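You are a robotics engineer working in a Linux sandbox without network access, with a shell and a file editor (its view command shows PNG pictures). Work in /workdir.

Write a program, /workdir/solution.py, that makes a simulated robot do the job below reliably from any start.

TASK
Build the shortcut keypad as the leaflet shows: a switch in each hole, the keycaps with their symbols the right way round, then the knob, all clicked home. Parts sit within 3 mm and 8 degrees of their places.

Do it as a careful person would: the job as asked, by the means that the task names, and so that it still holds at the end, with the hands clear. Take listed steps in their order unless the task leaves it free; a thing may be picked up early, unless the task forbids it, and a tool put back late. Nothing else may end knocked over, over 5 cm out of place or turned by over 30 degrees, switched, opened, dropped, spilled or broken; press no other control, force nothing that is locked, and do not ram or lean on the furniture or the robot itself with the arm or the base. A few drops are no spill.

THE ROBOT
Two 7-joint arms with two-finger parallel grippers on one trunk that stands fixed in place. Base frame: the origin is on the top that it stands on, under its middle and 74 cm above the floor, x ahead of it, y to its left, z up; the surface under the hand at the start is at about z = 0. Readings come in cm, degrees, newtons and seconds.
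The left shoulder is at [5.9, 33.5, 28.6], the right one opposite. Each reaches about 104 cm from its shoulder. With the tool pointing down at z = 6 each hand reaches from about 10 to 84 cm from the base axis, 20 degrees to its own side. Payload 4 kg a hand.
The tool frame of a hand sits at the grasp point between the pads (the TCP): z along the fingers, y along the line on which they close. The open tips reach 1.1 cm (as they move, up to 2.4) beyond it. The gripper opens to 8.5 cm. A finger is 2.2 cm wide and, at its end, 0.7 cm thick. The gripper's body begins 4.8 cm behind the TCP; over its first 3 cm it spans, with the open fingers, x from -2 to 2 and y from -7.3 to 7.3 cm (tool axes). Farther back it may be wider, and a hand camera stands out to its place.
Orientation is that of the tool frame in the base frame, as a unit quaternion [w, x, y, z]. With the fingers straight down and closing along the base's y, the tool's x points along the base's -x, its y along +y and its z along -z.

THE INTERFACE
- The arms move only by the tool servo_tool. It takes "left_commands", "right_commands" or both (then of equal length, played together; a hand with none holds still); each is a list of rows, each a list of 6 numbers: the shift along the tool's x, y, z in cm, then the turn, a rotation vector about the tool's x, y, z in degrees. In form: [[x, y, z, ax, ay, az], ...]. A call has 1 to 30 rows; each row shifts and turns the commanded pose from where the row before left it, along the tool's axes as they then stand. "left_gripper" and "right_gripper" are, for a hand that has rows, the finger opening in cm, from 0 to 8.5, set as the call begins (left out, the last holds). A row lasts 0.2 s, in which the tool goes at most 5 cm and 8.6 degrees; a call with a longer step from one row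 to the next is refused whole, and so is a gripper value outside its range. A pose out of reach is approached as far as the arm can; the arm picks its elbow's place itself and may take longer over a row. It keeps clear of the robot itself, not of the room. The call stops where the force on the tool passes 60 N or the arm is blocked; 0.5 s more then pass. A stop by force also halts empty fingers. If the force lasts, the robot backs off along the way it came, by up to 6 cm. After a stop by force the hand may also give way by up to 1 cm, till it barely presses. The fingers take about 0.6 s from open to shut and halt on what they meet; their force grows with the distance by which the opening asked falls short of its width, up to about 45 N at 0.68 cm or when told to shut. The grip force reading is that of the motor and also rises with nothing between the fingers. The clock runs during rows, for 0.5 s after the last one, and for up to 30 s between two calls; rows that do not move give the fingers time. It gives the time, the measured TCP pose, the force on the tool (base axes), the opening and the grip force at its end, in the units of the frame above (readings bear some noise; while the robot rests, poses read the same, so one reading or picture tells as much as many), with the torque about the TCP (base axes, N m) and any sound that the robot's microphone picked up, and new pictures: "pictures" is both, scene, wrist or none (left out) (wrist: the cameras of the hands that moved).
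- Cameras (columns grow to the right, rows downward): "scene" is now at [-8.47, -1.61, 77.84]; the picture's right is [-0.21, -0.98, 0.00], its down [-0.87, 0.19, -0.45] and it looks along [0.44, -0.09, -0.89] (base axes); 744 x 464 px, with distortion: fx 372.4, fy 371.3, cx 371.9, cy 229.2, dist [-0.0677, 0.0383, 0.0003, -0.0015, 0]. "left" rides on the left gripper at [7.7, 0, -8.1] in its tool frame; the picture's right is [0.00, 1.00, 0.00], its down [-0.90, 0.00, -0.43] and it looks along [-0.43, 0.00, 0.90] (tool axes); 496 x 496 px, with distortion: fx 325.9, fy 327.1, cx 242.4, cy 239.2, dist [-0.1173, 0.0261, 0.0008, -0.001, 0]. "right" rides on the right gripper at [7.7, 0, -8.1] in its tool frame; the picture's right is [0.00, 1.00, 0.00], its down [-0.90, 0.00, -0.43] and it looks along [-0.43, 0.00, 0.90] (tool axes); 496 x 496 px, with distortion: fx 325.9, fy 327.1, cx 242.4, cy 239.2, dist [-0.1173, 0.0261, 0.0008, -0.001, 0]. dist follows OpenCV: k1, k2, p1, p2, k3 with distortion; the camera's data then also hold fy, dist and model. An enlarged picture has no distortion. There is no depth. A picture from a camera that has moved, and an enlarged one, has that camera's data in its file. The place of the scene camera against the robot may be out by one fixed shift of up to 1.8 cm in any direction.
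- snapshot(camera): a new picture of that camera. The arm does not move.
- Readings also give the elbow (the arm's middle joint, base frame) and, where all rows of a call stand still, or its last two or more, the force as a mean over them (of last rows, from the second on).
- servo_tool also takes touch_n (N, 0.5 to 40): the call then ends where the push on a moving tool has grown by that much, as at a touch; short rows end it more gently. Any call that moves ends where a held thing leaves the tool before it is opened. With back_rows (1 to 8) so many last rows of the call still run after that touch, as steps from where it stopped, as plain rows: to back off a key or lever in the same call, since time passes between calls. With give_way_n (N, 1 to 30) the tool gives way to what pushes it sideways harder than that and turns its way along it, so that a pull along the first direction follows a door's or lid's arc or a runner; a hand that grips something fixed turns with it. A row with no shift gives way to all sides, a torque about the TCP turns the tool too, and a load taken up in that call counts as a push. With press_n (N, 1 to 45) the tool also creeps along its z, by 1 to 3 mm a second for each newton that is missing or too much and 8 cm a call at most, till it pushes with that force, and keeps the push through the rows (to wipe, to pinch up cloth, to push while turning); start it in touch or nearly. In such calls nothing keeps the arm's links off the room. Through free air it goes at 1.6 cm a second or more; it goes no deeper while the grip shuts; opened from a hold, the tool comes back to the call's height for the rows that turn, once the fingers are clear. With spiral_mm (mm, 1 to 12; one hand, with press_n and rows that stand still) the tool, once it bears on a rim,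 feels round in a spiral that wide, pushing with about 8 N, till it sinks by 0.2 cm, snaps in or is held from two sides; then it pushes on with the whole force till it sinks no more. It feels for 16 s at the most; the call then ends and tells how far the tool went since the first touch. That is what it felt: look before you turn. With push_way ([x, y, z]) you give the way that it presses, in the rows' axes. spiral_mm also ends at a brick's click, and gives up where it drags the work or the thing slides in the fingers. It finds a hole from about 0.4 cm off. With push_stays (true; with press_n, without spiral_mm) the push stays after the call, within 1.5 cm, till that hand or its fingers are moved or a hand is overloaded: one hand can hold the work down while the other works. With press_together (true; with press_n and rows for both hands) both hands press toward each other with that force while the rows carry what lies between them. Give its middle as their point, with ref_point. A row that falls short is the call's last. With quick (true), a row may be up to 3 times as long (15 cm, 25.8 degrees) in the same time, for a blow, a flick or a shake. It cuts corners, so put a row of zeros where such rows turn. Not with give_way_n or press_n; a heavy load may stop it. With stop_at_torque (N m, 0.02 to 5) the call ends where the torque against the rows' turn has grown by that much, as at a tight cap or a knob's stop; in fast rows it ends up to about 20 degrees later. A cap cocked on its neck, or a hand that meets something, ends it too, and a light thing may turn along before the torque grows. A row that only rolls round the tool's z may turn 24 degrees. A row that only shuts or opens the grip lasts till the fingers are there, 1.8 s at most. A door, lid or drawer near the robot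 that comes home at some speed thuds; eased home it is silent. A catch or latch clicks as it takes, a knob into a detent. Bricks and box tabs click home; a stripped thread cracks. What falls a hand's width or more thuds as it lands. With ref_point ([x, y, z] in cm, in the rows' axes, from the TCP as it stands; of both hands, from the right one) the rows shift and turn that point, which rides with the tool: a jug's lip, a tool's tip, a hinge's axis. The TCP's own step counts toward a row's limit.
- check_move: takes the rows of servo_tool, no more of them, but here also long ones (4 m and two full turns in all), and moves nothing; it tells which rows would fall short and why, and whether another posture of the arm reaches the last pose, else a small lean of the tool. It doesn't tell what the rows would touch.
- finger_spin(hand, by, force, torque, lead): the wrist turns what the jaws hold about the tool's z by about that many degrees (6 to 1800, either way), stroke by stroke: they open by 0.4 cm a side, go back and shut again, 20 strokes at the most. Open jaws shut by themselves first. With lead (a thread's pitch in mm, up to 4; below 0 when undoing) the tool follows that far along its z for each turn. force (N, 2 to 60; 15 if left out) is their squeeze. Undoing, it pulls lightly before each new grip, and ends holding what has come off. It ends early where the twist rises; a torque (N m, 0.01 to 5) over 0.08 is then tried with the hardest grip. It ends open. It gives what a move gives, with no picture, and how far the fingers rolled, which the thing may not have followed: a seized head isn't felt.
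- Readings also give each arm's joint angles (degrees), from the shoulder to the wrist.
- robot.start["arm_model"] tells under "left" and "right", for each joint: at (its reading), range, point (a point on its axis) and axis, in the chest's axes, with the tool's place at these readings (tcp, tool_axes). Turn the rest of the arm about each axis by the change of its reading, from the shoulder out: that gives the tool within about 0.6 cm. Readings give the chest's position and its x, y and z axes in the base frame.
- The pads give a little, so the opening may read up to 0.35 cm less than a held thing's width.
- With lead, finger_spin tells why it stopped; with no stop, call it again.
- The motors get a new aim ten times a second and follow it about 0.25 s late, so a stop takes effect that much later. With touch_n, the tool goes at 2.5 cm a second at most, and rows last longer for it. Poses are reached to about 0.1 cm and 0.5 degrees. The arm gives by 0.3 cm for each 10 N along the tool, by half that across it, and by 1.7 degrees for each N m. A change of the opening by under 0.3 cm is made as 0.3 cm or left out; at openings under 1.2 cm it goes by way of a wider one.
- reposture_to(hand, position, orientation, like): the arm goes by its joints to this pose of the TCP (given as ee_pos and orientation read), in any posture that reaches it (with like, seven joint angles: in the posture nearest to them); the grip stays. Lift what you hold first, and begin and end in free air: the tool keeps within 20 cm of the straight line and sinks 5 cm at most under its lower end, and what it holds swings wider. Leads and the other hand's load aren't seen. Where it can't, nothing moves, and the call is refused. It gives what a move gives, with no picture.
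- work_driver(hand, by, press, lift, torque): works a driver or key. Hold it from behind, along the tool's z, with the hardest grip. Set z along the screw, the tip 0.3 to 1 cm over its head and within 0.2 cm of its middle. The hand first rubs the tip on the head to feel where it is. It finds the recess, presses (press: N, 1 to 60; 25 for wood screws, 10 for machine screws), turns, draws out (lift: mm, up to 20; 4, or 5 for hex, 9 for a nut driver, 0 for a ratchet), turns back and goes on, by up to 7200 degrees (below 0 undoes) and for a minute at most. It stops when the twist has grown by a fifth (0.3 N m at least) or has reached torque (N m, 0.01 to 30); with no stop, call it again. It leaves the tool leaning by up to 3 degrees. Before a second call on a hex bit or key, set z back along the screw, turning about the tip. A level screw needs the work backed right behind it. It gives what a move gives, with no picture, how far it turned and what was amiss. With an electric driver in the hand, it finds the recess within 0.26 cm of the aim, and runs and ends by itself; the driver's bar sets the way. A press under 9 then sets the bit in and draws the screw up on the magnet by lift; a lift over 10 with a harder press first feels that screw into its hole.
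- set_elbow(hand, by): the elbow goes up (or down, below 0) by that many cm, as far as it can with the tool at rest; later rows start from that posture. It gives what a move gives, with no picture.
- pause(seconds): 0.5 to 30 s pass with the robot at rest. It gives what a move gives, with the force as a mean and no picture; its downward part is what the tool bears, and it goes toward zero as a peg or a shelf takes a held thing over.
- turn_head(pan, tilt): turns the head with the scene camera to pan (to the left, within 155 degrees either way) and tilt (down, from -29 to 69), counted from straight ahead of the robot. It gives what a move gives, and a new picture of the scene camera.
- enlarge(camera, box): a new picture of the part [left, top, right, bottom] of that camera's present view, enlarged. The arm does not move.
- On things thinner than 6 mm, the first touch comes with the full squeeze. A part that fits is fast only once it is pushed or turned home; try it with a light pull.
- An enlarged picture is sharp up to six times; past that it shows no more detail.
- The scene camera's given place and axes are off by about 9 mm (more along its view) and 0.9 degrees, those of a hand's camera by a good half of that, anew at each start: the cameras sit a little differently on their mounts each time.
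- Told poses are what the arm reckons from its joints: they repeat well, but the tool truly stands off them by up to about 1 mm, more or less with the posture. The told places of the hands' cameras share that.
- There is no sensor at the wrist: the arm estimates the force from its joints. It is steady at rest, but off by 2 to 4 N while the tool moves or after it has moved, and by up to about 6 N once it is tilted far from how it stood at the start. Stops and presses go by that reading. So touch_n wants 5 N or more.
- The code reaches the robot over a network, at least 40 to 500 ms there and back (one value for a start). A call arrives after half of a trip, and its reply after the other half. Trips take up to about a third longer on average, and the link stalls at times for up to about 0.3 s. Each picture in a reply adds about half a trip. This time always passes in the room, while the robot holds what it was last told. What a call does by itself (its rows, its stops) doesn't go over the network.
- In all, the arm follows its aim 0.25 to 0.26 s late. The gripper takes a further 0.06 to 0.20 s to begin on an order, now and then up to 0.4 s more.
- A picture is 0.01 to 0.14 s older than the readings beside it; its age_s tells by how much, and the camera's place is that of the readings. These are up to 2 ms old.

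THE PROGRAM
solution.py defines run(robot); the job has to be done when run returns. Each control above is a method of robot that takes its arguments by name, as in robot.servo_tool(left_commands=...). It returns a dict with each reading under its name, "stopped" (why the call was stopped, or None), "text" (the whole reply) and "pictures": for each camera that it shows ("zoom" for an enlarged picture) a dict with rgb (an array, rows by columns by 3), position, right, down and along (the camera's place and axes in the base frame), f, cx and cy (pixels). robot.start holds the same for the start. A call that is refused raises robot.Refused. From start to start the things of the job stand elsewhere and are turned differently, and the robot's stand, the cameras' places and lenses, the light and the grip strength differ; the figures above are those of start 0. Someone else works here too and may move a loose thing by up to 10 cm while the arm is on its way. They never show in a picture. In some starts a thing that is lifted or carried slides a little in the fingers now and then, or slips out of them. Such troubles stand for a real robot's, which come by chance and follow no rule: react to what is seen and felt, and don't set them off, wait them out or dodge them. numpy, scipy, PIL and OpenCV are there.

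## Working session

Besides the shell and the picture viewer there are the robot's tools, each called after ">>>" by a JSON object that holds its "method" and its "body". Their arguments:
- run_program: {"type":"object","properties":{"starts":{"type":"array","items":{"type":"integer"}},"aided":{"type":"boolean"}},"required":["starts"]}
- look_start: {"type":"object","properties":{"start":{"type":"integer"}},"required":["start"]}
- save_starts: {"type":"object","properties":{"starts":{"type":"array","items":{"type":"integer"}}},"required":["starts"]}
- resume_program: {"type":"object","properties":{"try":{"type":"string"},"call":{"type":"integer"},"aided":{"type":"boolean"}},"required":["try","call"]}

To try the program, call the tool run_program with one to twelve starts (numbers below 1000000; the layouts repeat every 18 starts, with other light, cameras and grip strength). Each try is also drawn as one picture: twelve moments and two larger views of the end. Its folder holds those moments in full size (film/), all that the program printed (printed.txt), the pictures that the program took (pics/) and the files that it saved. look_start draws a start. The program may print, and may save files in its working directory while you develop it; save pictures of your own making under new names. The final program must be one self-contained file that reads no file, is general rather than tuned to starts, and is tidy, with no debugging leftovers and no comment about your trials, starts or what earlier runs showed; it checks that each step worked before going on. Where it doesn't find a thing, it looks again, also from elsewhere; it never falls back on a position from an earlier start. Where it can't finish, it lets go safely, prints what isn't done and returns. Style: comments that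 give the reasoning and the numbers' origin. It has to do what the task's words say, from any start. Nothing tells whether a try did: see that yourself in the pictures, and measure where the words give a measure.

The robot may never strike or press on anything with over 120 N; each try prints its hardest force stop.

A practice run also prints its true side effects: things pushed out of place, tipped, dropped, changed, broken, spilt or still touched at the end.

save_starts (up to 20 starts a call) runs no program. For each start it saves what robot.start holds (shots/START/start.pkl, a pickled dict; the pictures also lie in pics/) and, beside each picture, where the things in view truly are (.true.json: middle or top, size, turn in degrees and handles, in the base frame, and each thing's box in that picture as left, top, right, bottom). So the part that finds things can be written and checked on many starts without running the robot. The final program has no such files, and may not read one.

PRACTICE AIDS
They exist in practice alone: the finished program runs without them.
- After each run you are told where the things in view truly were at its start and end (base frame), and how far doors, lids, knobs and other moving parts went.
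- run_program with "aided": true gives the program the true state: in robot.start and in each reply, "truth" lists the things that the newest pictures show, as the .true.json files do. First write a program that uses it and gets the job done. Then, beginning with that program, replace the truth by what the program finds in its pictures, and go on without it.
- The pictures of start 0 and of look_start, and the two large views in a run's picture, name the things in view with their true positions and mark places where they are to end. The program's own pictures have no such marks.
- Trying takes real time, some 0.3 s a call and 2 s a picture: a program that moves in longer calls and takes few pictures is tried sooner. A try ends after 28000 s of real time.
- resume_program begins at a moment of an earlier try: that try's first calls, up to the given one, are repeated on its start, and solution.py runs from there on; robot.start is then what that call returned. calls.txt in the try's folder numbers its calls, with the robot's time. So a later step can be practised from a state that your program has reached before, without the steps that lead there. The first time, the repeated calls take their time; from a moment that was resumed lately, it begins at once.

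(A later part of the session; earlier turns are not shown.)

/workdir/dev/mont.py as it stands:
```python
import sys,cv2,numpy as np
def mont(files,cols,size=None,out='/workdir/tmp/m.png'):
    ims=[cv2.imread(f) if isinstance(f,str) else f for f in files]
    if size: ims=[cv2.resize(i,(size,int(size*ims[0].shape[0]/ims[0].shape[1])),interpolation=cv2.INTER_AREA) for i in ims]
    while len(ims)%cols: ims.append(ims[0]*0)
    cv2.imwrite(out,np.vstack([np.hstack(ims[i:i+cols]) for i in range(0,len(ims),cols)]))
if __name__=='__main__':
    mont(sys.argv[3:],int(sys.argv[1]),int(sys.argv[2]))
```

```bash
cd /workdir && cat src/40_arm.py src/50_job.py
```

```text
# ------------------------------------------------------------------------------------- arms

class Trouble(Exception):
    """A move or a check did not go as planned."""


class KeypadMoved(Trouble):
    """The keypad is no longer in sight of the hand."""


STILL = [0.0] * 6
# Lengths from the arm model: shoulder to elbow, elbow to wrist, wrist to TCP.
UPPER_ARM, FOREARM, HAND = 42.0, 31.4, 31.0


def tool_pose(position, yaw, tilt=0.0):
    """Fingers down; a tilt swings them toward the side of the camera."""
    return frame(position, yaw, 180 + tilt)


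def glide(start, goal, step, bend):
    """Poses from one station to another, at most step cm and bend degrees apart.

    A station is the six numbers of nudge(). Its yaw is not wrapped, so it tells which way round
    the wrist has to turn.
    """
    change = goal - start
    count = int(max(np.linalg.norm(change[:3]) / step, np.linalg.norm(change[3:]) / bend)) + 1
    return [nudge(start + change * share) for share in np.linspace(0, 1, count + 1)]


def rows_along(poses):
    return [np.r_[apply(inverse(one), other[:3, 3]), turn_between(one, other)].tolist()
            for one, other in zip(poses, poses[1:])]


class Arm:
    """One arm with its hand and camera. Its heights count from the bench once it has felt it."""

    def __init__(self, robot, name):
        self.robot, self.name = robot, name
        self.readings = dict(robot.start)
        model = robot.start["arm_model"][name]
        self.shoulder = np.add(model["point"][1], robot.start["chest position"])
        self.last_joint_sense = np.sign(np.dot(model["axis"][6], -np.array(model["tool_axes"][2])))
        self.camera = Camera(robot, name)
        # The camera rides on the hand, so its first picture shows where a held part will be.
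        self.guide = View(robot.start["pictures"][name], self.camera)
        self.held_in_guide = apply(self.pose, (0, 0, 2))

    def reading(self, name):
        return self.readings[f"{self.name}_{name}"]

    @property
    def pose(self):
        pose = raised(frame(self.reading("ee_pos")), -self.camera.zero)
        pose[:3, :3] = Rotation.from_quat(np.roll(self.reading("orientation"), -1)).as_matrix()
        return pose

    @property
    def gap(self):
        return self.reading("finger_gap")

    @property
    def fingers(self):
        return finger_shape(self.gap), self.pose

    def view(self):
        return self.camera.view([self.fingers])

    def bearing(self, pose):
        x, y, _ = apply(pose, (0, 0, -HAND)) - self.shoulder
        return float(np.degrees(np.arctan2(y, x)))

    def station(self, pose, yaw_near=None):
        """With the elbow up, the last joint is mid-range when the camera is on the side away
        from the shoulder; the yaw is counted within half a turn of that."""
        if yaw_near is None:
            yaw_near = self.bearing(pose) + 180
        middle = np.array([yaw_near, 180, 0])
        return np.r_[pose[:3, 3], middle + wrap(angles_of(pose) - middle)]

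    def here(self):
        pose, last_joint = self.pose, self.reading("joint angles")[6]
        return self.station(pose, self.bearing(pose) + 180 + self.last_joint_sense * last_joint)

    def elbow_for(self, pose):
        """The highest place of the elbow for that pose of the tool."""
        span = apply(pose, (0, 0, -HAND)) - self.shoulder
        length, along = np.linalg.norm(span), unit(span)
        foot = min((UPPER_ARM ** 2 - FOREARM ** 2 + length ** 2) / (2 * length), UPPER_ARM)
        upward = unit(np.array([0, 0, 1]) - along * along[2])
        return self.shoulder + foot * along + np.sqrt(UPPER_ARM ** 2 - foot ** 2) * upward

    def strain(self, pose):
        """A cost that grows toward the ends of the arm's reach and of the last joint's range."""
        span = np.linalg.norm(apply(pose, (0, 0, -HAND)) - self.shoulder)
        wound = abs(wrap(yaw_of(pose) - self.bearing(pose) - 180))
        if not 25.5 < span < UPPER_ARM + FOREARM - 0.8 or wound > 172:
            return np.inf
        return 15 * max(span - 67, 30 - span, 0) + 4 * max(wound - 135, 0)

    def can_follow(self, way):
        """Asks the robot whether the tool gets from here through all these stations."""
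        poses = [self.pose]
        for start, goal in zip([self.here(), *way], way):
            poses += glide(start, goal, 40, 90)[1:]
        try:
            text = self.robot.check_move(**{self.name + "_commands": rows_along(poses)})["text"]
        except self.robot.Refused:
            note("check refused", len(poses))  #dbg
            return False
        if "fall short" in text: note("   check", self.name, np.round(way).astype(int)[:, :5].tolist(), text[28:150].replace("\n", " "))  #dbg
        return "fall short" not in text

    def servo(self, rows, gap=None, **options):
        options[self.name + "_commands"] = rows
        if gap is not None:
            options[self.name + "_gripper"] = float(gap)
        reply = self.robot.servo_tool(**options)
        self.readings.update(reply)
        if reply["stopped"] and "touch_n" not in options: note("   STOP", reply["stopped"], self.pose)  #dbg
        return reply

    def move(self, goal, gap=None):
        """Goes straight to a station through free air; rows are kept under 5 cm and 8.6 degrees."""
        for _ in range(6):
            rows = rows_along(glide(self.here(), goal, 4.5, 8))
            stopped = self.servo(rows[:29] + [STILL], gap)["stopped"]
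            if stopped:
                raise Trouble(f"the {self.name} arm was stopped: {stopped}")
            miss = self.here() - goal
            if np.linalg.norm(miss[:3]) < 0.4 and np.abs(miss[3:]).max() < 2:
                return
            if len(rows) < 30: note("   move missed by", miss.round(2))  #dbg
        raise Trouble(f"the {self.name} arm does not reach its goal")

    def move_near(self, pose, gap=None):
        self.move(self.station(pose, self.here()[3]), gap)

    def follow(self, way, gap=None):
        for station in way:
            self.move(station, gap)
            # Turning the wrist lets the elbow sink, toward the bench and into other postures.
            sunk = self.elbow_for(self.pose)[2] - self.reading("elbow")[2]
            if sunk > 4:
                self.readings.update(self.robot.set_elbow(hand=self.name, by=float(sunk - 1)))
                note("   elbow", round(float(sunk), 1), round(float(self.elbow_for(self.pose)[2] - self.reading("elbow")[2]), 1), (self.here() - station).round(2))  #dbg

    def settle(self, pose, within):
        """The joints stick a little, so small moves are repeated till the reading agrees."""
        for _ in range(6):
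            note("   settle", (self.pose - pose)[:3, 3].round(2), turn_between(pose, self.pose).round(1), level=2)  #dbg
            miss = np.abs(self.pose - pose)[:3, 3] * (1, 1, 0.5)
            if np.linalg.norm(miss) < within and np.abs(turn_between(self.pose, pose)).max() < 0.8:
                return
            self.move_near(pose)

    def sink(self, depth, force, step):
        """Goes straight down, by step cm a row, till the push has grown by the force.

        Gives whether it has, and whether a click was heard on the way.
        """
        count, clicked = int(np.ceil(depth / step)), False
        row = [*(-depth / count * self.pose[2, :3]).tolist(), 0.0, 0.0, 0.0]
        for done in range(0, count, 30):
            reply = self.servo([row] * min(30, count - done), touch_n=force)
            clicked |= "snap" in reply["text"] or "click" in str(reply.get("heard"))
            note("   sink", force, round(float(self.pose[2, 3]), 2), self.reading("force"), reply.get("heard"), str(reply["stopped"])[:70], level=2)  #dbg
            if reply["stopped"]:
                return True, clicked
        return False, clicked

    def set_gap(self, gap):
        self.servo([STILL] * 3, gap)


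# ------------------------------------------------------------------------------ the workplace

# The leaflet's stand, upright in the frame of the sheet's lower edge.
STAND = [Solid(WHITE, (rectangle(-21.5, 21.5, -0.5, 20), -0.3),
               (rectangle(-21.5, 21.5, 14.8, 20), 26.3))]
UNKNOWN_THING = [prism(BLACK, disc(1.2, 12), 0, 1.7)]
KEYPAD_BLOCK = [PLATE[0], prism(BLACK, oblong(6.3, 2.7), 0, 2.0)]
OVERHEAD = 33.0     # TCP height at which the fingertips pass 4 cm over the stand
CARRY = 4.4         # a carried part clears the keys by 0.8 cm, and has no far way to fall
WINDINGS = (0, 70, -70, 130, -130)


@functools.lru_cache(maxsize=None)
def hand_points(gap):
    return np.vstack([edge_points(finger_shape(gap), 0.5, ends=True)[0],
                      edge_points(WRIST_SHAPE, 2.5, ends=True)[0]])


def room_between(points, bodies):
    return min((solid.distance(apply(inverse(pose), points)).min()
                for shape, pose in bodies for solid in shape), default=np.inf)


class Workplace:
    """What is known about the bench, how it is found out, and how the arms get about."""

    def __init__(self, robot):
        self.robot = robot
        self.scene = Camera(robot, "scene")
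        self.arms = [Arm(robot, "left"), Arm(robot, "right")]
        self.working = None     # the one arm that is not parked
        self.keypad = None
        self.stand = None
        self.margin = 5.0       # kept from the stand; the scene camera starts out up to 4 cm off
        self.loose = []         # the things that lie about
        self.fitted = []        # the steps that are done

    # Getting about

    def headroom(self, arm, poses, gap):
        """The least distance of hand and forearm from the stand, less the margin."""
        points = []
        for pose in poses:
            forearm = np.linspace(apply(pose, (0, 0, -HAND)), arm.elbow_for(pose), 8)
            points += [apply(pose, hand_points(gap)), forearm - (0, 0, 5)]
        return room_between(np.vstack(points), [(STAND, self.stand)]) - self.margin

    def routes(self, arm, start, goal, gap):
        """Ways between two stations that keep off the stand, the plainest first."""
        def via(place, height):
            at = [np.r_[place, height, station[3], 180, 0] for station in (start, goal)]
            return [[(at[0] + at[1]) / 2, goal], [*at, goal]]

        low = max(min(start[2], goal[2]), CARRY + 2.6)
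        over = [np.r_[end[:2], max(OVERHEAD, end[2]), end[3:]] for end in (start, goal)]
        in_the_open = (32, 0)
        least = min(0, self.headroom(arm, [nudge(start)], gap))
        for way in ([goal], *via(self.keypad[:2, 3], low), *via(in_the_open, low), [*over, goal],
                    *via(in_the_open, OVERHEAD)):
            poses = [pose for leg in zip([start, *way], way) for pose in glide(*leg, 3, 15)[1:]]
            if self.headroom(arm, poses, gap) >= least:
                yield way

    def engage(self, arm):
        if self.working is not arm:
            self.park()

    def way_to(self, arm, pose, gap, then=()):
        """A way to the pose that the arm can follow and go on from, or None."""
        if arm.strain(pose) == np.inf:
            return None
        self.engage(arm)
        for way in itertools.islice(self.routes(arm, arm.here(), arm.station(pose), gap), 4):
            if arm.can_follow([*way, *then]):
                return way
        return None

    def travel(self, arm, pose, gap=None):
        """Takes the arm to the pose, with the other one parked; False if there is no way."""
        way = self.way_to(arm, pose, round(arm.gap, 1) if gap is None else gap)
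        note("  travel", arm.name, pose, None if way is None else len(way), arm.reading("joint angles"), level=2)  #dbg
        if way is not None:
            self.working = arm
            arm.follow(way, gap)
        return way is not None

    def hover(self, arm, point, wound, gap):
        """Goes there, fingers down, with the last joint about so far from mid-range."""
        yaw = arm.bearing(tool_pose(point, 0)) + 180 + wound
        return self.travel(arm, tool_pose(point, yaw), gap)

    def hover_anyhow(self, arm, point, gap):
        return any(self.hover(arm, point, wound, gap) for wound in WINDINGS)

    def parking_pose(self, arm):
        """Ahead of the shoulder and higher than the stand, where the arm hides nothing."""
        return tool_pose((45, np.sign(arm.shoulder[1]) * 43, 38), 180)

    def park(self):
        arm = self.working
        if arm is not None:
            if not self.travel(arm, self.parking_pose(arm), 3.0):
                raise Trouble(f"the {arm.name} arm finds no way back")
            self.working = None

    # Getting to know the cameras

    def prepare(self):
        for arm in self.arms:
            # The hands may start next to the stand, so they first go straight up.
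            arm.move_near(raised(arm.pose, 38 - arm.pose[2, 3]))
            arm.follow([arm.station(self.parking_pose(arm))])
        for view in self.scene_views():
            self.keypad = find_keypad(view, (42, 0, PLATE_HEIGHT), 36, [])
            self.stand = None if self.keypad is None else find_leaflet(view, self.keypad)
            if self.stand is not None:
                break
        else:
            raise Trouble("the keypad and its leaflet are not to be seen")
        self.arms = [arm for arm in self.arms if self.calibrate_hand(arm)]
        if not self.arms:
            raise Trouble("neither hand gets a good view of the keypad")
        self.park()
        self.calibrate_scene()

    def scene_views(self):
        """The bench from the head's usual direction and, if asked for more, from two others."""
        for pan in (0, -25, 25):
            yield View(self.robot.turn_head(pan=pan, tilt=58)["pictures"]["scene"], self.scene)

    def calibrate_hand(self, arm):
        """Feels the plate's height, then looks at it from all round; False if out of reach."""
        loosely = (1, 1, 1, 5, 1, 1)
        if not self.hover_anyhow(arm, raised(self.keypad, 17)[:3, 3], 0.0):
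            return False
        seen = find_keypad(arm.view(), self.keypad[:3, 3], 14, [], loosely)
        if seen is None:
            return False
        seen = frame((*seen[:2, 3], PLATE_HEIGHT), yaw_of(seen))
        if self.margin > 2 and apart(seen, self.keypad) < 5:
            # The scene camera's error is common to the keypad and the stand.
            self.stand, self.margin = shifted(self.stand, (seen - self.keypad)[:3, 3]), 2.0
        self.keypad = seen
        if not self.hover_anyhow(arm, raised(seen, 5.5)[:3, 3], 0.0):
            return False
        arm.move_near(raised(arm.pose, -2.2))
        if not arm.sink(2.0, 6, 0.1)[0]:
            return False
        arm.camera.zero += arm.pose[2, 3] - fingertip(0) - PLATE_HEIGHT
        arm.move_near(raised(arm.pose, 3.5))
        sightings = []
        for wound, *offset in ((0, 0, 0, 6), (80, 0, 0, 6), (40, 3, 3, 13), (-40, -3, -3, 13),
                               (-80, 0, 0, 6), (-130, 0, 0, 8)):
            if len(sightings) < 5 and self.hover(arm, seen[:3, 3] + offset, wound, 0.0):
                view = arm.view()
                pose = find_keypad(view, seen[:3, 3], 2, [], loosely)
                if pose is not None and apart(pose, seen) < 2.5:
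                    sightings.append((view, pose))
        if len(sightings) < 3:
            return False
        self.keypad = calibrate(arm.camera, sightings, seen, (2, 2, 5))
        note("keypad", self.keypad)  #dbg
        return True

    def calibrate_scene(self):
        """Sets the scene camera by the keypad as the hands know it, then finds the stand anew."""
        view = next(self.scene_views())
        rough = find_keypad(view, self.keypad[:3, 3], 4, [])
        if rough is not None and apart(rough, self.keypad) < 5:
            close = self.scene.close_up(view, rough[:3, 3], 9)
            pose = fit_keypad(close, rough, [], (1, 1, 2, 3, 1, 1), (12, 6, 3, 1.5))[0]
            calibrate(self.scene, [(close, pose)], self.keypad, (0.02, 0.02, 0.1))
            stand = find_leaflet(View(view.picture, self.scene), self.keypad)
            if stand is not None:
                self.stand, self.margin = stand, 1.2

    # Looking

    def big_things(self):
        return [(STAND, self.stand), (keypad_shape(self.fitted), self.keypad)]

    def take_stock(self, view, around, half, tipped):
        """Replaces what was known within half cm of a point by what the view shows there."""
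        view.blockers += self.big_things()
        found = find_parts(view, around, half, tipped=tipped)
        self.loose = found + [
            old for old in self.loose
            if all(np.linalg.norm(old.middle - new.middle) > 1.6 for new in found)
            and not (np.abs(old.middle - around)[:2].max() < half - 0.5 and in_sight(view, old.middle))]
        return found

    def survey(self, view, tipped):
        """Goes through the bench round the keypad in tiles that are enlarged about 3.5 times."""
        for x, y in itertools.product((13, 42, 71), (-31, 0, 31)):
            middle = np.array([x, y, 0.8])
            self.take_stock(self.scene.close_up(view, middle, 16.5), middle, 16, tipped)
        note("survey", [(p.kind.name[:3], p.middle[:2].round().astype(int).tolist(), round(p.score, 2), round(tilt_of(p.pose))) for p in self.loose if p.kind])  #dbg

    def refit_keypad(self, arm):
        """Measures the keypad with the hand's camera; gives the view, or None if it is gone."""
        view, closely = arm.view(), (0.3, 0.3, 0.03, 2, 0, 0)
        level = frame((*self.keypad[:2, 3], PLATE_HEIGHT), yaw_of(self.keypad))
        pose, support = fit_keypad(view, level, self.fitted, closely)
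        score = likeness(view, keypad_shape(self.fitted), pose)
        note("  keypad fit", pose, round(support, 2), round(score, 2))  #dbg
        if support < 0.5 or score < 0.7:
            pose = find_keypad(view, level[:3, 3], 12, self.fitted)
            if pose is None or likeness(view, keypad_shape(self.fitted), pose) < 0.7:
                return None
        self.keypad = pose
        return view

    def seek_keypad(self):
        """After the keypad has been moved: finds it with the scene camera."""
        self.park()
        for view in self.scene_views():
            view.blockers = [(STAND, self.stand)]
            pose = find_keypad(view, self.keypad[:3, 3], 20, self.fitted)
            if pose is not None:
                self.keypad = pose
                return
        raise Trouble("the keypad is not to be seen")

    def search(self, kind):
        """Looks for a kind of part: with the head from three sides, then with a hand from above."""
        def found():
            return any(part.kind is kind for part in self.loose)

        self.park()
        for turn, view in enumerate(self.scene_views()):
            self.survey(view, tipped=turn > 0 or bool(self.fitted))
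            if found():
                return
        places = plane_grid(frame((*self.keypad[:2, 3], 18)), 36, 36, 18).reshape(-1, 3)
        for place in sorted(places, key=lambda place: np.linalg.norm(place - self.keypad[:3, 3])):
            arms = sorted(self.arms, key=lambda arm: np.linalg.norm(place - arm.shoulder))
            arm = next((arm for arm in arms if self.hover(arm, place, 0, 6.0)), None)
            if arm is not None:
                self.take_stock(arm.view(), apply(arm.pose, (6, 0, 0)), 14, tipped=True)
                if found():
                    return
        raise Trouble(f"the {kind.name} is not to be found")
```

```bash
cd /workdir && cat src/60_build.py src/90_run.py dev/build.py dev/lib.py
```

```text
# --------------------------------------------------------------------------------- building

@dataclass(eq=False)
class Plan:
    """One carry: home to the keypad, or to a free spot from where the part can be gripped better."""
    arm: Arm
    part: Part
    grip: np.ndarray        # the tool's pose as it grips
    release: np.ndarray     # and as it lets go
    home: bool
    cost: float

    @property
    def opening(self):
        return self.part.kind.width + 1.0

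    @property
    def lookout(self):
        """From 6 cm over the grip, the part is in the middle of the picture and clear of the tips."""
        tipped = tilt_of(self.part.pose) > 10
        return raised(grip_pose(self.part, yaw_of(self.grip), 0) if tipped else self.grip, 6)


def grip_pose(part, yaw, tilt):
    """With a tilt, the tips' low corner goes down to the part's foot, 0.5 cm short of its middle."""
    height = part.kind.grip if tilt == 0 else 0.12 + 1.1 * abs(np.sin(np.radians(tilt)))
    tips = frame((*part.middle[:2], lowest(part.kind, part.pose) + height), yaw)
    return tips @ tool_pose((-np.clip(tilt / 36, -0.55, 0.55), 0, 0), 0, tilt) @ frame((0, 0, -fingertip(0)))


def grips(part, tilts):
    """Grips with the pads flat on two sides, each with the tool's tilt for setting the part down.

    A part that has tipped over is swung back by up to 90 degrees. At a tilt of -40 the camera
    is still 1.5 cm over the bench.
    """
    yaw, lean = yaw_of(part.pose), tilt_of(part.pose)
    if lean > 10:
        other = min(lean, 90) - 40
        return [(grip_pose(part, yaw, other), -40), (grip_pose(part, yaw + 180, -40), other)]
    turns = range(0, 360, 90 if part.kind.symmetry <= 4 else 30)
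    return [(grip_pose(part, yaw + turn, tilt), tilt) for turn in turns for tilt in tilts]


def set_down_pose(kind, held, spot, yaw, tilt):
    """The tool's pose, at that yaw and tilt, with which the held part rests on the spot."""
    tool = tool_pose((0, 0, 0), yaw, tilt)
    middle = apply(tool @ held, (0, 0, kind.height / 2))
    return shifted(tool, (*(spot - middle[:2]), -lowest(kind, tool @ held)))


class Builder(Workplace):
    """Takes the parts to the keypad one by one."""

    def __init__(self, robot):
        super().__init__(robot)
        self.vacated = []       # where parts have lain, the bench is known to be flat and free
        self.carried = None     # the kind of part in the working hand, and its pose in the tool frame

    # Planning

    def awkwardness(self, arm, pose, part):
        """A cost for having the open hand at that pose; infinite if it would touch something."""
        gap = part.kind.width + 1.0
        cost = arm.strain(pose) + arm.strain(raised(pose, 6)) / 2
        if cost == np.inf:
            return cost
        headroom = self.headroom(arm, [pose, raised(pose, 6)], gap)
        points = apply(pose, hand_points(gap))
        points = points[points[:, 2] < 4.5]
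        near = [other for other in self.loose if other is not part and apart(other.pose, pose) < 14]
        room = room_between(points, [(KEYPAD_BLOCK, self.keypad)]
                            + [(other.kind.shape, other.pose) for other in near if other.kind])
        # An unknown thing may be no more than a mark on the mat.
        doubt = room_between(points, [(UNKNOWN_THING, other.pose) for other in near if not other.kind])
        if headroom < 0 or room < -0.1:
            return np.inf
        return cost + 40 * max(3 - headroom, 0) + 400 * max(0.5 - room, 0) + 150 * (doubt < 0)

    def plans_home(self, arm, part, place):
        """Between the keys there is room only for fingers that close across the rows."""
        kind = part.kind
        for grip, _ in grips(part, [0]) if tilt_of(part.pose) < 10 else []:
            cost = self.awkwardness(arm, grip, part)
            for turn in (0, 180) if cost < np.inf else ():
                tips = (*place, kind.seat + kind.grip + fingertip(0))
                release = self.keypad @ tool_pose(tips, turn)
                askew = wrap(yaw_of(part.pose) - yaw_of(grip) + turn, 360 / kind.symmetry)
                if abs(askew) < 1 and self.headroom(arm, [release], kind.width + 1.0) > 0:
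                    swing = abs(arm.station(release)[3] - arm.station(grip)[3])
                    yield Plan(arm, part, grip, release, True, cost + arm.strain(release) + swing / 2)

    def plans_aside(self, arm, part, place):
        """For a part that lies too far, too near, hemmed in or tipped over."""
        spots = sorted(self.free_spots(part), key=lambda spot: np.linalg.norm(spot - self.keypad[:2, 3]))
        spots = spots[:4] + [part.middle[:2]]
        onward = {}
        for grip, tilt in grips(part, (0, 12, -12, 24, -24, 36, -36)):
            cost = self.awkwardness(arm, grip, part) + 4 * abs(tilt)
            if cost == np.inf:
                continue
            for (index, spot), turn in itertools.product(enumerate(spots), range(0, 360, 90)):
                held = inverse(grip) @ part.pose
                release = set_down_pose(part.kind, held, spot, yaw_of(self.keypad) + turn, tilt)
                after = Part(part.kind, release @ held, part.score)
                key = index, round(yaw_of(after.pose) - yaw_of(self.keypad)) % (360 // part.kind.symmetry)
                if key not in onward:
                    onward[key] = self.cost_from(after, part, place)
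                swing = abs(arm.station(release)[3] - arm.station(grip)[3])
                yield Plan(arm, part, grip, release, False,
                           cost + onward[key] + self.awkwardness(arm, release, part) + swing / 2)

    def cost_from(self, after, part, place):
        """What it would cost to take the part home once it lay like that."""
        if tilt_of(after.pose) > 25:
            return 0.0
        upright = Part(part.kind, frame((*after.middle[:2], 0), yaw_of(after.pose)), part.score)
        known, self.loose = self.loose, [other for other in self.loose if other is not part]
        costs = [plan.cost for arm in self.arms for plan in self.plans_home(arm, upright, place)]
        self.loose = known
        return min(costs, default=np.inf)

    def free_spots(self, part=None):
        others = [other for other in self.loose if other is not part]
        return [spot for spot in self.vacated
                if all(np.linalg.norm(spot - other.middle[:2]) > 3.4 for other in others)
                and room_between([(*spot, 0.5)], [(KEYPAD_BLOCK, self.keypad)]) > 2]

    def choose(self, arms, parts, place):
        """The cheapest plan that the robot can follow from where it stands, or None."""
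        def cost(plan):
            way = plan.arm.station(plan.lookout) - plan.arm.here()
            return (plan.cost + np.linalg.norm(way[:3]) + abs(way[3]) / 4
                    + 100 * (plan.arm is not self.working) + 1000 * max(SURE - plan.part.score, 0))

        for planner in (self.plans_home, self.plans_aside):
            plans = [plan for arm in arms for part in parts for plan in planner(arm, part, place)]
            for plan in sorted((plan for plan in plans if plan.cost < np.inf), key=cost)[:16]:
                arm, gap = plan.arm, plan.opening
                lifted, over = (arm.station(raised(pose, CARRY)) for pose in (plan.grip, plan.release))
                carry = next(self.routes(arm, lifted, over, gap), None)
                if carry is not None and self.way_to(arm, plan.lookout, gap, [
                        lifted, arm.station(plan.grip), lifted, *carry, arm.station(plan.release)]):
                    note("plan", arm.name, plan.part.kind.name, plan.part.pose, "grip", plan.grip, "to", plan.release, "home" if plan.home else "aside", round(plan.cost))  #dbg
                    return plan
        return None

    # Carrying

    def approach(self, kind, place):
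        """Chooses a part, looks at it from close by, and plans again by what is seen there."""
        if all(part.kind is not kind for part in self.loose):
            self.search(kind)
        plan = self.choose(self.arms, [part for part in self.loose if part.kind is kind], place)
        if plan is None:
            self.loose = [part for part in self.loose if part.kind is not kind]
            raise Trouble(f"there is no way to grip the {kind.name} and take it home")
        arm, expected = plan.arm, plan.part
        self.go(arm, plan.lookout, plan.opening)
        self.loose.remove(expected)
        found = self.take_stock(arm.view(), expected.middle, 11, tipped=False)
        parts = [part for part in found if part.kind is kind and apart(part.pose, expected.pose) < 2.5]
        if not parts or parts[0].score < SURE:
            found = self.take_stock(arm.view(), expected.middle, 11, tipped=True)
            parts = [part for part in found if part.kind is kind and apart(part.pose, expected.pose) < 2.5]
        note("  seen", [(p.kind.name[:3], p.middle[:2].round(1).tolist(), round(p.score, 2)) for p in found if p.kind], [p.dbg for p in parts])  #dbg
        plan = self.choose([arm], parts, place)
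        if plan is None:
            raise Trouble(f"the {kind.name} does not lie as expected")
        return plan

    def go(self, arm, pose, gap=None):
        if not self.travel(arm, pose, gap):
            raise Trouble(f"the {arm.name} arm finds no way")

    def pick(self, plan):
        arm, part = plan.arm, plan.part
        self.go(arm, raised(plan.grip, CARRY), plan.opening)
        arm.settle(raised(plan.grip, CARRY), 0.15)
        if arm.sink(CARRY - 0.5, 10, 0.45)[0]:
            raise Trouble("the fingers met something on the way down")
        arm.settle(plan.grip, 0.08)
        arm.set_gap(0)
        note("  gripped", arm.pose, arm.gap, arm.reading("grip_force"), arm.reading("force"))  #dbg
        if not -0.2 < arm.gap - part.kind.width < 0.25:
            raise Trouble(f"the fingers did not get the {part.kind.name}")
        held = inverse(arm.pose) @ part.pose
        self.carried = part.kind, held
        self.loose.remove(part)
        self.vacated.append(part.middle[:2])
        arm.move_near(raised(arm.pose, CARRY))

    def measure_held(self, arm):
        """Where the part truly is in the fingers; it may have slid since it was gripped."""
        kind, held = self.carried
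        if arm.gap < kind.width - 0.5:
            raise Trouble(f"the {kind.name} has slipped out")
        view = arm.camera.close_up(arm.guide, arm.held_in_guide, 2.6, [arm.fingers])

        def fitted_from(x, z, pitch, spread):
            start = arm.pose @ frame((x, 0, z + 2), pitch=pitch) @ frame((0, 0, -2)) @ held
            pose, support = fit_edges(view, kind.shape, start, spread, (20, 10, 5, 2.5))
            return (support + likeness(view, kind.shape, pose)) / 2, pose

        score, pose = fitted_from(0, 0, 0, (0.3, 0.3, 0.1, 1, 1, 1))
        note("  held", (inverse(arm.pose) @ pose)[:3, 3].round(3), angles_of(frame(pitch=180) @ inverse(arm.pose) @ pose).round(1), "moved", (inverse(arm.pose) @ pose - held)[:3, 3].round(2), round(score, 2), arm.gap)  #dbg
        if score < 0.65:
            tries = itertools.product((-0.4, 0, 0.4), (0, 0.35, 0.7), (-15, 0, 15))
            score, pose = max((fitted_from(*start, (0.3, 0.3, 0.3, 8, 8, 8)) for start in tries),
                              key=lambda entry: entry[0])
            note("  held, wide", (inverse(arm.pose) @ pose)[:3, 3].round(3), angles_of(frame(pitch=180) @ inverse(arm.pose) @ pose).round(1), round(score, 2))  #dbg
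        if score < 0.55:
            raise Trouble(f"the {kind.name} is not to be made out in the fingers")
        self.carried = kind, inverse(arm.pose) @ pose
        return self.carried[1]

    def set_down(self, arm, release):
        """Lowers the part till it or a fingertip touches the bench, and lets go."""
        kind, held = self.carried
        self.go(arm, raised(release, CARRY))
        arm.sink(CARRY - 1.2, 10, 0.45)[0] or arm.sink(1.8, 7, 0.1)
        self.loose.append(Part(kind, arm.pose @ held, LIKELY))
        self.let_go(arm)
        self.take_stock(arm.view(), self.loose[-1].middle, 6, tipped=True)

    def let_go(self, arm):
        """Opens by only 0.3 cm a side, as a key may be next to the fingers, and goes up."""
        arm.set_gap(min(max(arm.gap, 1.4) + 0.65, 8.5))
        self.carried = None
        arm.move_near(raised(arm.pose, 6))

    # Joining

    def line_up(self, arm, place):
        """Measures part and keypad from one posture; gives the tool's pose with the part home."""
        for _ in range(3):
            kind, held = self.carried[0], self.measure_held(arm)
            if self.refit_keypad(arm) is None:
                raise KeypadMoved()
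            on_keypad = inverse(self.keypad) @ arm.pose @ held
            # The fingers close across the rows, and the part is squared up with the keypad.
            yaw = yaw_of(on_keypad) - wrap(yaw_of(inverse(self.keypad) @ arm.pose), 180)
            yaw -= wrap(yaw, 360 / kind.symmetry)
            home = self.keypad @ frame((*place, kind.seat), yaw) @ inverse(held)
            tips = (inverse(held) @ frame((0, 0, fingertip(0))))[:3, 3]
            if (not kind.grip_range[0] < tips[2] < kind.grip_range[1] or tilt_of(home) < 173
                    or np.abs(tips[:2]).max() > 0.45):
                raise Trouble(f"the {kind.name} sits badly in the fingers")
            if apart(home, arm.pose) < 1.5 and abs(turn_between(home, arm.pose)[2]) < 15:
                return home
            self.go(arm, raised(home, CARRY - PLATE_HEIGHT - kind.seat))
        raise Trouble("the keypad does not stay in its place")

    def insert(self, arm, place):
        kind = self.carried[0]
        lead_in = kind.meets - kind.seat
        for attempt in range(4):
            home = self.line_up(arm, place)
            arm.move_near(raised(home, lead_in + 0.5))
            arm.settle(raised(home, lead_in + 0.2), 0.035)
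            note("  hover", (arm.pose - home)[:3, 3].round(2), turn_between(home, arm.pose).round(1))  #dbg
            clicked = arm.sink(lead_in + 0.8, 7, 0.1)[1]
            note("  touch", (arm.pose - home)[:3, 3].round(2), turn_between(home, arm.pose).round(1), arm.reading("force"))  #dbg
            # A part that has entered meets its catch 0.12 cm short of home; a rim is higher.
            if clicked or arm.pose[2, 3] - home[2, 3] < (0.12 + lead_in) / 2:
                break
            arm.move_near(raised(arm.pose, 1.2))
        else:
            raise Trouble(f"the {kind.name} does not go in")
        for force in (20, 30, 40):
            clicked = clicked or arm.sink(2.4, force, 0.1)[1]
        note("  pressed", clicked, (arm.pose - home)[:3, 3].round(2), arm.reading("force"), arm.gap)  #dbg
        self.let_go(arm)
        return clicked

    def is_home(self, view, kind, place):
        """Whether the view shows that part at its place, the right way round."""
        others = [step for step in self.fitted if step != (kind, place)]
        view = copy.copy(view)
        view.blockers = view.blockers + [(keypad_shape(others), self.keypad)]
        part = refine(view, Part(kind, self.keypad @ frame((*place, kind.seat)), 1.0))
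        on_keypad = inverse(self.keypad) @ part.pose
        note("  home?", kind.name, (on_keypad[:3, 3] - (*place, kind.seat)).round(2), round(yaw_of(on_keypad), 1), part.dbg)  #dbg
        return (part.score > 0.8 and np.linalg.norm(on_keypad[:2, 3] - place) < 0.25
                and abs(wrap(yaw_of(on_keypad), 360 / kind.symmetry)) < 8)

    def fit(self, kind, place):
        """Carries one part; gives whether that has done the step."""
        plan = self.approach(kind, place)
        arm = plan.arm
        self.pick(plan)
        if not plan.home:
            self.set_down(arm, plan.release)
            return False
        self.go(arm, raised(plan.release, CARRY - PLATE_HEIGHT - kind.seat))
        clicked = self.insert(arm, place)
        view = self.refit_keypad(arm)
        return view is not None and self.is_home(view, kind, place) and clicked

    def recover(self):
        """Empties the working hand, and looks at what lies under it."""
        arm = self.working
        if arm is None:
            return
        if self.carried is not None and arm.gap > 0.9:
            arm.move_near(raised(arm.pose, max(CARRY + 2.6 - arm.pose[2, 3], 0)))
            kind, held = self.carried
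            spots = sorted(self.free_spots(), key=lambda spot: np.linalg.norm(spot - arm.pose[:2, 3]))
            for spot, turn in itertools.product(spots, (0, 90, -90, 180)):
                release = set_down_pose(kind, held, spot, yaw_of(arm.pose) + turn, angles_of(arm.pose)[1] - 180)
                if (self.awkwardness(arm, release, Part(kind, None, 0)) < np.inf
                        and self.way_to(arm, raised(release, CARRY), 3.0, [arm.station(release)])):
                    return self.set_down(arm, release)
        self.let_go(arm)
        self.take_stock(arm.view(), arm.pose[:3, 3], 12, tipped=True)

    def build(self):
        self.prepare()
        for kind, place in STEPS:
            note("=== step", len(self.fitted), kind.name)  #dbg
            for _ in range(8):
                try:
                    if self.fit(kind, place):
                        break
                except Trouble as trouble:
                    note("TROUBLE", repr(trouble))  #dbg
                    self.recover()
                    if isinstance(trouble, KeypadMoved):
                        self.seek_keypad()
            else:
                raise Trouble(f"the {kind.name} could not be fitted")
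            self.fitted.append((kind, place))


def run(robot):
    builder = Builder(robot)
    try:
        builder.build()
        builder.park()
    except Trouble as trouble:
        print(trouble, len(builder.fitted))
import glob,sys
src=''.join(open(f).read() for f in sorted(glob.glob('/workdir/src/[0-9]*.py')))
if 'final' in sys.argv:
    src=''.join(l for l in src.splitlines(True) if not l.rstrip().endswith('#dbg'))
else:
    src+='''

import time as _time, traceback as _tb
_LOG=open('log.txt','w'); _T0=_time.time()
def note(*a,level=1):
    if level<3: print('%5.0f'%(_time.time()-_T0)+('~' if level>1 else ' '),*['(%.2f %.2f %.2f | %.1f %.1f %.1f)'%(*x[:3,3],*angles_of(x)) if getattr(x,'shape',None)==(4,4) else x for x in a],file=_LOG,flush=True)
_run=run
def run(robot):
    np.set_printoptions(suppress=True,linewidth=200)
    try: _run(robot)
    except BaseException:
        note('CRASH',_tb.format_exc()); print('CRASH')
    note('END cpu',_time.process_time())
'''
open('/workdir/solution.py','w').write(src.rstrip('\n')+'\n')
compile(src,'s','exec')
import glob,pickle,json,time,sys,os
LEVEL=1
def note(*a,level=1):
    if level<=LEVEL: print(*[(x[:3,3].round(2),angles_of(x).round(1)) if getattr(x,'shape',None)==(4,4) else x for x in a])
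for f in sorted(glob.glob('/workdir/src/[1-8]*.py')): exec(compile(open(f).read(),f,'exec'))
sys.path.insert(0,'/workdir/dev')
from mont import mont
def lens(c=None):
    m=np.eye(4)
    if c is not None: m[:3,3]=c[:3]; m[:3,:3]=Rotation.from_rotvec(c[3:6],degrees=True).as_matrix()
    c=Camera(None,'x'); c.mount=m; return c
def loadpic(path):
    p=json.load(open(path+'.json')); p['rgb']=cv2.imread(path+'.png')[:,:,::-1]; return p
def tool_of(r,h):
    q=r[h+'_orientation']; T=frame(r[h+'_ee_pos']); T[:3,:3]=Rotation.from_quat([*q[1:],q[0]]).as_matrix(); return T
def overlay(view,bodies,scale=1,im=None,col=(255,0,255)):
    if im is None: im=cv2.resize(np.clip(view.image,0,255).astype(np.uint8)[:,:,::-1],None,fx=scale,fy=scale,interpolation=cv2.INTER_CUBIC)
    for shape,pose in bodies:
        P=apply(pose,edge_points(shape,max(2*view.pixel_size(pose[:3,3]),.03))[0]); w,_,_,d=cast([(shape,pose)],view.eye,P)
        for u in view.project(P[d>0.998]): cv2.circle(im,tuple(np.round(((u+.5)*scale-.5)*16).astype(int)),6,col,-1,cv2.LINE_AA,4)
    return im
def truth(st):
    T={}
    for c in ['scene','left','right']:
        for t in json.load(open(f'/workdir/shots/{st%18}/pics/000_{c}.true.json'))['things']: T[(t['name'],tuple(t['centre']))]=t
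    return list(T.values())
import re
def cams(run):
    C={}
    for l in open(run+'/log.txt'):
        m=re.search(r'calibrate (\w+) \d+ \[(.*?)\] rms px \S+ \[(.*?)\] (\S+)',l)
        if m:
            c=Camera(None,m[1]); c.mount=nudge(np.array(m[2].split(),float)); c.tint=np.array(m[3].split(),float); c.zero=float(m[4]); C[m[1]]=c
        m=re.search(r'  keypad \((.*?)\|(.*?)\)',l)
        if m and 'K' not in C or m and 'scene' not in C: C['K']=frame(np.array(m[1].split(),float),float(m[2].split()[0]))
    return C
```

```bash
cd /workdir && ls runs | tail; sed -n 250,275p runs/010_start0/calls.txt | cut -c1-260; grep -n "STOP" -B12 -A6 runs/010_start0/log.txt | cut -c1-220 | head -80
```

```text
003_start8
004_start0
005_start0
006_start0
007_start0
008_start0
009_start0
009_start1
010_start0
010_start1
250 296.9 s servo_tool
251 297.9 s servo_tool
252 298.9 s servo_tool
253 301.8 s servo_tool
254 304.3 s servo_tool
255 305.7 s servo_tool
256 307.0 s servo_tool
257 307.1 s snapshot
258 308.2 s check_move
259 308.3 s check_move
260 310.5 s servo_tool
261 310.6 s snapshot
262 310.9 s check_move
263 311.1 s check_move
264 312.1 s servo_tool
265 314.5 s servo_tool
266 315.6 s servo_tool
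267 316.7 s servo_tool
268 318.4 s servo_tool
269 319.6 s servo_tool
270 319.7 s snapshot
271 320.0 s check_move
272 320.1 s check_move
273 322.1 s servo_tool
274 322.2 s snapshot
275 322.6 s check_move
235-  343    pressed True [-0.   -0.04 -0.1 ] [-0.7, 1.4, 0.3] 1.44
236-  346    keypad fit (23.61 0.85 1.60 | 93.6 -0.0 0.0) 1.0 0.66
237-  347  find_keypad [0.66, 0.27, 0.26, 0.15] (23.61 0.85 1.60 | 93.6 -0.0 0.0)
238-  348  plan right switch (11.11 14.93 0.00 | 57.3 -0.0 -0.0) grip (11.11 14.93 3.01 | -122.7 180.0 0.0) to (25.65 -3.88 4.14 | -86.3 -180.0 -0.0) home 18
239-  348~   travel right (11.11 14.93 9.01 | -122.7 180.0 0.0) 1 [32.8, 27.6, -29.9, 120.6, 22.0, 36.8, 15.8]
240-  350    seen [('swi', [11.1, 14.9], 0.82)] [(0.53, 0.98, [0.94])]
241-  350  plan right switch (11.11 14.95 0.00 | 57.7 0.0 -0.0) grip (11.11 14.95 3.01 | -122.3 180.0 0.0) to (25.65 -3.88 4.14 | -86.3 -180.0 -0.0) home 18
242-  351~   travel right (11.11 14.95 7.41 | -122.3 180.0 0.0) 1 [73.4, 38.8, -16.5, 96.5, 14.1, 46.6, -38.6]
243-  351~    settle [ 0.08 -0.04  0.02] [0.2 0.1 0.1]
244-  353~    sink 10 3.5 [1.7, 1.2, 0.5] None None
245-  353~    settle [ 0.1  -0.08  0.49] [0.1 0.1 0.1]
246-  354~    settle [-0.01  0.03  0.08] [ 0.1  0.1 -0.4]
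247:  355     STOP stopped in row 1 (right hand): the force on the tool passed its limit at 597 N (the readings are from after the stop); the commanded pose is now the measured one (10.46 12.45 8.61 | -121.2 178.9 3.3)
248-  355    gripped (10.46 12.45 8.61 | -121.2 178.9 3.3) 0.0 35.0 [0.1, 0.9, -5.0]
249-  355  TROUBLE Trouble('the fingers did not get the switch')
250-  358  plan right switch (24.70 22.41 -0.00 | 49.2 0.0 0.0) grip (24.70 22.41 3.01 | -130.8 180.0 0.0) to (25.65 -3.88 4.14 | -86.3 -180.0 -0.0) home 22
251-  358~   travel right (24.70 22.41 9.01 | -130.8 180.0 0.0) 1 [74.9, 32.7, -16.5, 94.8, 13.2, 56.7, -37.9]
252-  360    seen [('swi', [24.5, 22.3], 0.88)] [(0.7, 0.98, [0.95])]
253-  361  plan right switch (24.47 22.26 0.00 | 50.1 0.0 0.0) grip (24.47 22.26 3.01 | -129.9 180.0 0.0) to (25.65 -3.88 4.14 | -86.3 -180.0 -0.0) home 22
--
256-  363~    sink 10 3.58 [0.7, 0.4, 1.5] None None
257-  363~    settle [-0.05 -0.03  0.57] [ 0.2  0.2 -0.1]
258-  364~    settle [ 0.03  0.01 -0.02] [-0.1 -0.2 -0.1]
259-  366    gripped (24.50 22.26 2.99 | -129.8 180.0 0.1) 1.44 44.2 [-0.1, 2.1, 0.3]
260-  367~   travel right (25.65 -3.88 7.44 | -86.3 -180.0 -0.0) 1 [64.7, 50.7, -13.0, 73.3, 11.9, 57.4, -29.4]
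261-  370    held [ 0.013 -0.113  3.076] [-179.7    0.1    0. ] moved [ 0.03 -0.09  0.09] 0.6 1.44
262-  371    held, wide [ 0.014 -0.113  3.074] [-179.7    0.1   -0. ] 0.6
263-  373    keypad fit (23.61 0.83 1.61 | 93.6 -0.0 0.0) 0.93 0.71
264-  374     move missed by [-0.02  0.04  0.41 -0.09 -0.12  0.2 ]
265-  375     move missed by [-0.01  0.05  0.41 -0.   -0.28  0.03]
266-  377~    settle [-0.01  0.03  0.69] [ 0.   0.3 -0.2]
267-  379     move missed by [-0.01  0.05  0.66  0.16  0.36  0.22]
268:  381     STOP stopped in row 2 (right hand): the force on the tool passed its limit at 66 N (the readings are from after the stop); the commanded pose is now the measured one (25.73 -3.77 5.50 | -86.6 -179.7 -0.2)
269-  381  TROUBLE Trouble('the right arm was stopped: stopped in row 2 (right hand): the force on the tool passed its limit at 66 N (the readings are from after the stop); the commanded pose is now the measured one')
270-  383~   travel right (36.65 8.74 7.48 | -86.6 -179.8 0.0) 1 [37.0, 31.3, -25.2, 122.2, 24.9, 31.2, 12.8]
271-  388~    sink 10 4.21 [-0.5, 1.4, 0.1] None None
272-  393~    sink 7 2.88 [-0.6, 2.0, 1.6] None stopped in row 18 (right hand): the force on the tool changed by as mu
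273-  396  plan right switch (36.55 8.94 0.00 | 3.2 0.0 -0.0) grip (36.55 8.94 3.01 | -86.8 180.0 0.0) to (25.61 -3.86 4.12 | -86.4 -180.0 -0.0) home 0
274-  396~   travel right (36.55 8.94 9.01 | -86.8 180.0 0.0) 1 [38.1, 44.5, -26.1, 88.2, 22.7, 52.3, 21.7]
--
277-  398~   travel right (36.56 8.93 7.41 | -86.7 180.0 0.0) 1 [38.7, 44.6, -25.9, 87.8, 22.7, 53.2, 21.4]
278-  399~    settle [0.03 0.03 0.02] [-0.   0.3 -0. ]
279-  401~    sink 10 3.53 [0.5, 0.9, 1.6] None None
280-  401~    settle [ 0.06 -0.    0.52] [-0.   0.3 -0. ]
281-  402~    settle [-0.03  0.05  0.02] [ 0.1 -0.2 -0. ]
282-  403    gripped (36.53 8.98 3.04 | -86.7 179.8 -0.1) 1.41 44.9 [0.5, 2.7, 0.7]
283-  404~   travel right (25.61 -3.86 7.42 | -86.4 -180.0 -0.0) 1 [39.1, 45.8, -25.2, 88.4, 23.2, 51.2, 21.0]
284-  407    held [-0.108 -0.094  3.127] [90.4  0.3 -0. ] moved [-0.07 -0.12  0.09] 0.67 1.41
285-  408    keypad fit (23.61 0.83 1.61 | 93.6 -0.0 0.0) 0.94 0.73
286-  409~    settle [0.01 0.   0.69] [-0.1  0.  -0.2]
287-  410     move missed by [0.01 0.03 0.67 0.19 0.04 0.27]
288-  412     move missed by [ 0.    0.05  0.64 -0.13  0.05  0.11]
289:  414     STOP stopped in row 2 (right hand): the force on the tool passed its limit at 60 N (the readings are from after the stop); the commanded pose is now the measured one (25.69 -3.64 5.53 | -86.8 -179.9 0.2)
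290-  414  TROUBLE Trouble('the right arm was stopped: stopped in row 2 (right hand): the force on the tool passed its limit at 60 N (the readings are from after the stop); the commanded pose is now the measured one')
291-  416~   travel right (36.62 8.86 7.53 | -86.8 -179.9 0.0) 1 [38.2, 31.2, -24.4, 122.2, 25.0, 31.0, 12.1]
292-  421~    sink 10 4.34 [0.2, 2.1, 0.6] None None
293-  426~    sink 7 2.89 [-1.3, 0.9, 0.7] None stopped in row 18 (right hand): the force on the tool changed by as mu
294-  429  plan right switch (36.54 8.79 0.00 | 2.2 -0.0 -0.0) grip (36.54 8.79 3.01 | -87.8 180.0 0.0) to (25.61 -3.85 4.12 | -86.4 -180.0 -0.0) home 1
295-  429~   travel right (36.54 8.79 9.01 | -87.8 180.0 0.0) 1 [38.6, 44.4, -25.6, 88.1, 22.5, 52.6, 21.7]
--
299-  432~    settle [ 0.01  0.05 -0.04] [-0.2 -0.   0.1]
300-  433~    sink 10 3.54 [0.2, 1.2, 0.9] None None
301-  433~    settle [0.04 0.02 0.53] [-0.2 -0.   0.1]
302-  434~    settle [-0.04  0.06 -0.01] [-0.2 -0.   0.1]
303-  436    gripped (36.50 8.87 3.02 | -87.2 -179.9 0.2) 1.44 44.8 [0.3, 1.3, 1.8]
304-  437~   travel right (25.61 -3.85 7.42 | -86.4 -180.0 -0.0) 1 [39.2, 45.5, -24.7, 89.0, 22.9, 50.4, 20.6]
305-  440    held [-0.213 -0.12   3.09 ] [90.4  0.3 -0.6] moved [-0.14 -0.13  0.07] 0.67 1.44
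306-  440    keypad fit (23.61 0.84 1.62 | 93.6 -0.0 0.0) 0.94 0.72
307-  442~    settle [-0.05  0.05  0.69] [-0.1  0.1 -0.1]
308-  443     move missed by [-0.03  0.07  0.69  0.15  0.02  0.04]
309-  445     move missed by [-0.03  0.09  0.65 -0.09  0.09  0.28]
310-  447     move missed by [-0.05  0.08  0.6   0.15 -0.15  0.03]
311:  448     STOP stopped in row 2 (right hand): the force on the tool passed its limit at 74 N (the readings are from after the stop); the commanded pose is now the measured one (25.68 -3.57 5.47 | -86.7 -179.4 0.1)
312-  448  TROUBLE Trouble('the right arm was stopped: stopped in row 2 (right hand): the force on the tool passed its limit at 74 N (the readings are from after the stop); the commanded pose is now the measured one')
313-  451~   travel right (36.64 8.94 7.50 | -86.7 -179.4 0.0) 1 [37.4, 31.2, -24.7, 122.2, 24.6, 30.7, 13.0]
314-  455~    sink 10 4.34 [0.1, 2.0, 1.5] None None
315-  459~    sink 7 2.85 [-1.0, 0.9, 6.2] None None
316-  463  plan right switch (36.53 8.91 0.00 | 3.4 0.0 -0.0) grip (36.53 8.91 3.01 | -86.6 180.0 0.0) to (25.61 -3.85 4.13 | -86.4 -180.0 -0.0) home 0
317-  463~   travel right (36.53 8.91 9.01 | -86.6 180.0 0.0) 1 [38.4, 44.6, -25.6, 88.7, 22.5, 51.2, 21.8]
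--
```

```bash
cd /workdir && cp solution.py tmp/sol_010.py && cat > solution.py <<'EOF'
import numpy as np
def run(robot):
    def show(tag,r): print(tag, r.get('t'), r['right_ee_pos'], r['right_finger_gap'], r['right_grip_force'], r['right_force'], r.get('stopped'), r.get('heard'))
    show('start',robot.start)
    robot.snapshot(camera='right')
    r=robot.servo_tool(right_commands=[[0]*6]*3,right_gripper=0.0); show('close',r)
    robot.snapshot(camera='right')
EOF
```

```text
(no output)
```

>>> {"method": "resume_program", "body": {"try": "010_start0", "call": 266}}

```text
start 0: the program ran to its end; ended at 318 s after 3 calls; force stops 0; side effects: keypad switch6 is still touched; picture: runs/011_start0/film.png
truly, at the start (base frame, cm): shortcut keypad middle [23.8, 0.8, 1.5], turned 93.0 degrees; key mechanism middle [24.6, 13.2, 0.8], turned -131.0 degrees; key mechanism middle [41.3, 22.2, 0.8], turned -110.0 degrees; key mechanism middle [36.6, 8.7, 0.8], turned -99.0 degrees; key mechanism middle [30.4, 18.4, 0.8], turned 95.0 degrees; key mechanism middle [7.3, 14.6, 0.8], turned 55.0 degrees; key mechanism middle [24.6, 22.3, 0.8], turned 50.0 degrees; key mechanism middle [11.2, 15.0, 0.8], turned -124.0 degrees; key mechanism middle [39.6, 14.4, 0.8], turned -4.0 degrees; key mechanism middle [27.9, 35.8, 0.8], turned -140.0 degrees; red keycap middle [36.6, -21.2, 0.6], turned -140.0 degrees; green keycap middle [23.4, -24.2, 0.6], turned 91.0 degrees; yellow keycap middle [33.1, -10.2, 0.6], turned 1.0 degrees; black keycap middle [32.5, -0.5, 0.6], turned -78.0 degrees; blue keycap middle [37.0, 0.6, 0.6], turned -71.0 degrees; white keycap middle [48.2, -19.1, 0.6], turned 148.0 degrees
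truly, at the end (base frame, cm): shortcut keypad middle [23.8, 0.8, 1.5], turned 93.0 degrees; key mechanism middle [21.8, 5.5, 1.9], turned -177.0 degrees; key mechanism middle [21.9, 3.1, 1.9], turned -87.0 degrees; key mechanism middle [22.2, -1.7, 1.9], turned -86.0 degrees; key mechanism middle [22.1, 0.7, 1.9], turned 93.0 degrees; key mechanism middle [25.7, -3.9, 1.9], turned 93.0 degrees; key mechanism middle [24.6, 22.3, 0.8], turned 50.0 degrees; key mechanism middle [10.6, 15.8, 0.8], turned -122.0 degrees; key mechanism middle [22.3, -4.1, 1.9], turned 3.0 degrees; key mechanism middle [27.9, 35.8, 0.8], turned -140.0 degrees; red keycap middle [36.6, -21.2, 0.6], turned -140.0 degrees; green keycap middle [23.4, -24.2, 0.6], turned 91.0 degrees; yellow keycap middle [33.1, -10.2, 0.6], turned 1.0 degrees; black keycap middle [32.5, -0.5, 0.6], turned -78.0 degrees; blue keycap middle [37.0, 0.6, 0.6], turned -71.0 degrees; orange keycap middle [22.3, -15.2, 0.6], turned 18.0 degrees
start 315.6 [11.12, 14.98, 3.14] 2.4 0.1 [-0.6, 0.4, 0.7] None None
close 317.4 [11.24, 15.1, 3.5] 0.0 34.6 [0.2, 0.4, 7.9] None None
```

```bash
cd /workdir && ls runs/011_start0 runs/011_start0/pics | tail -20; cat runs/011_start0/calls.txt | tail -5; python dev/mont.py 2 700 $(ls runs/011_start0/pics/*right.png | tail -2)
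```

```text
runs/011_start0:
calls.txt
film
film.png
pics
printed.txt
solution.py

runs/011_start0/pics:
303_right.json
303_right.png
305_right.json
305_right.png
265 314.5 s servo_tool
266 315.6 s servo_tool
267 315.7 s snapshot
268 317.4 s servo_tool
269 317.5 s snapshot
```

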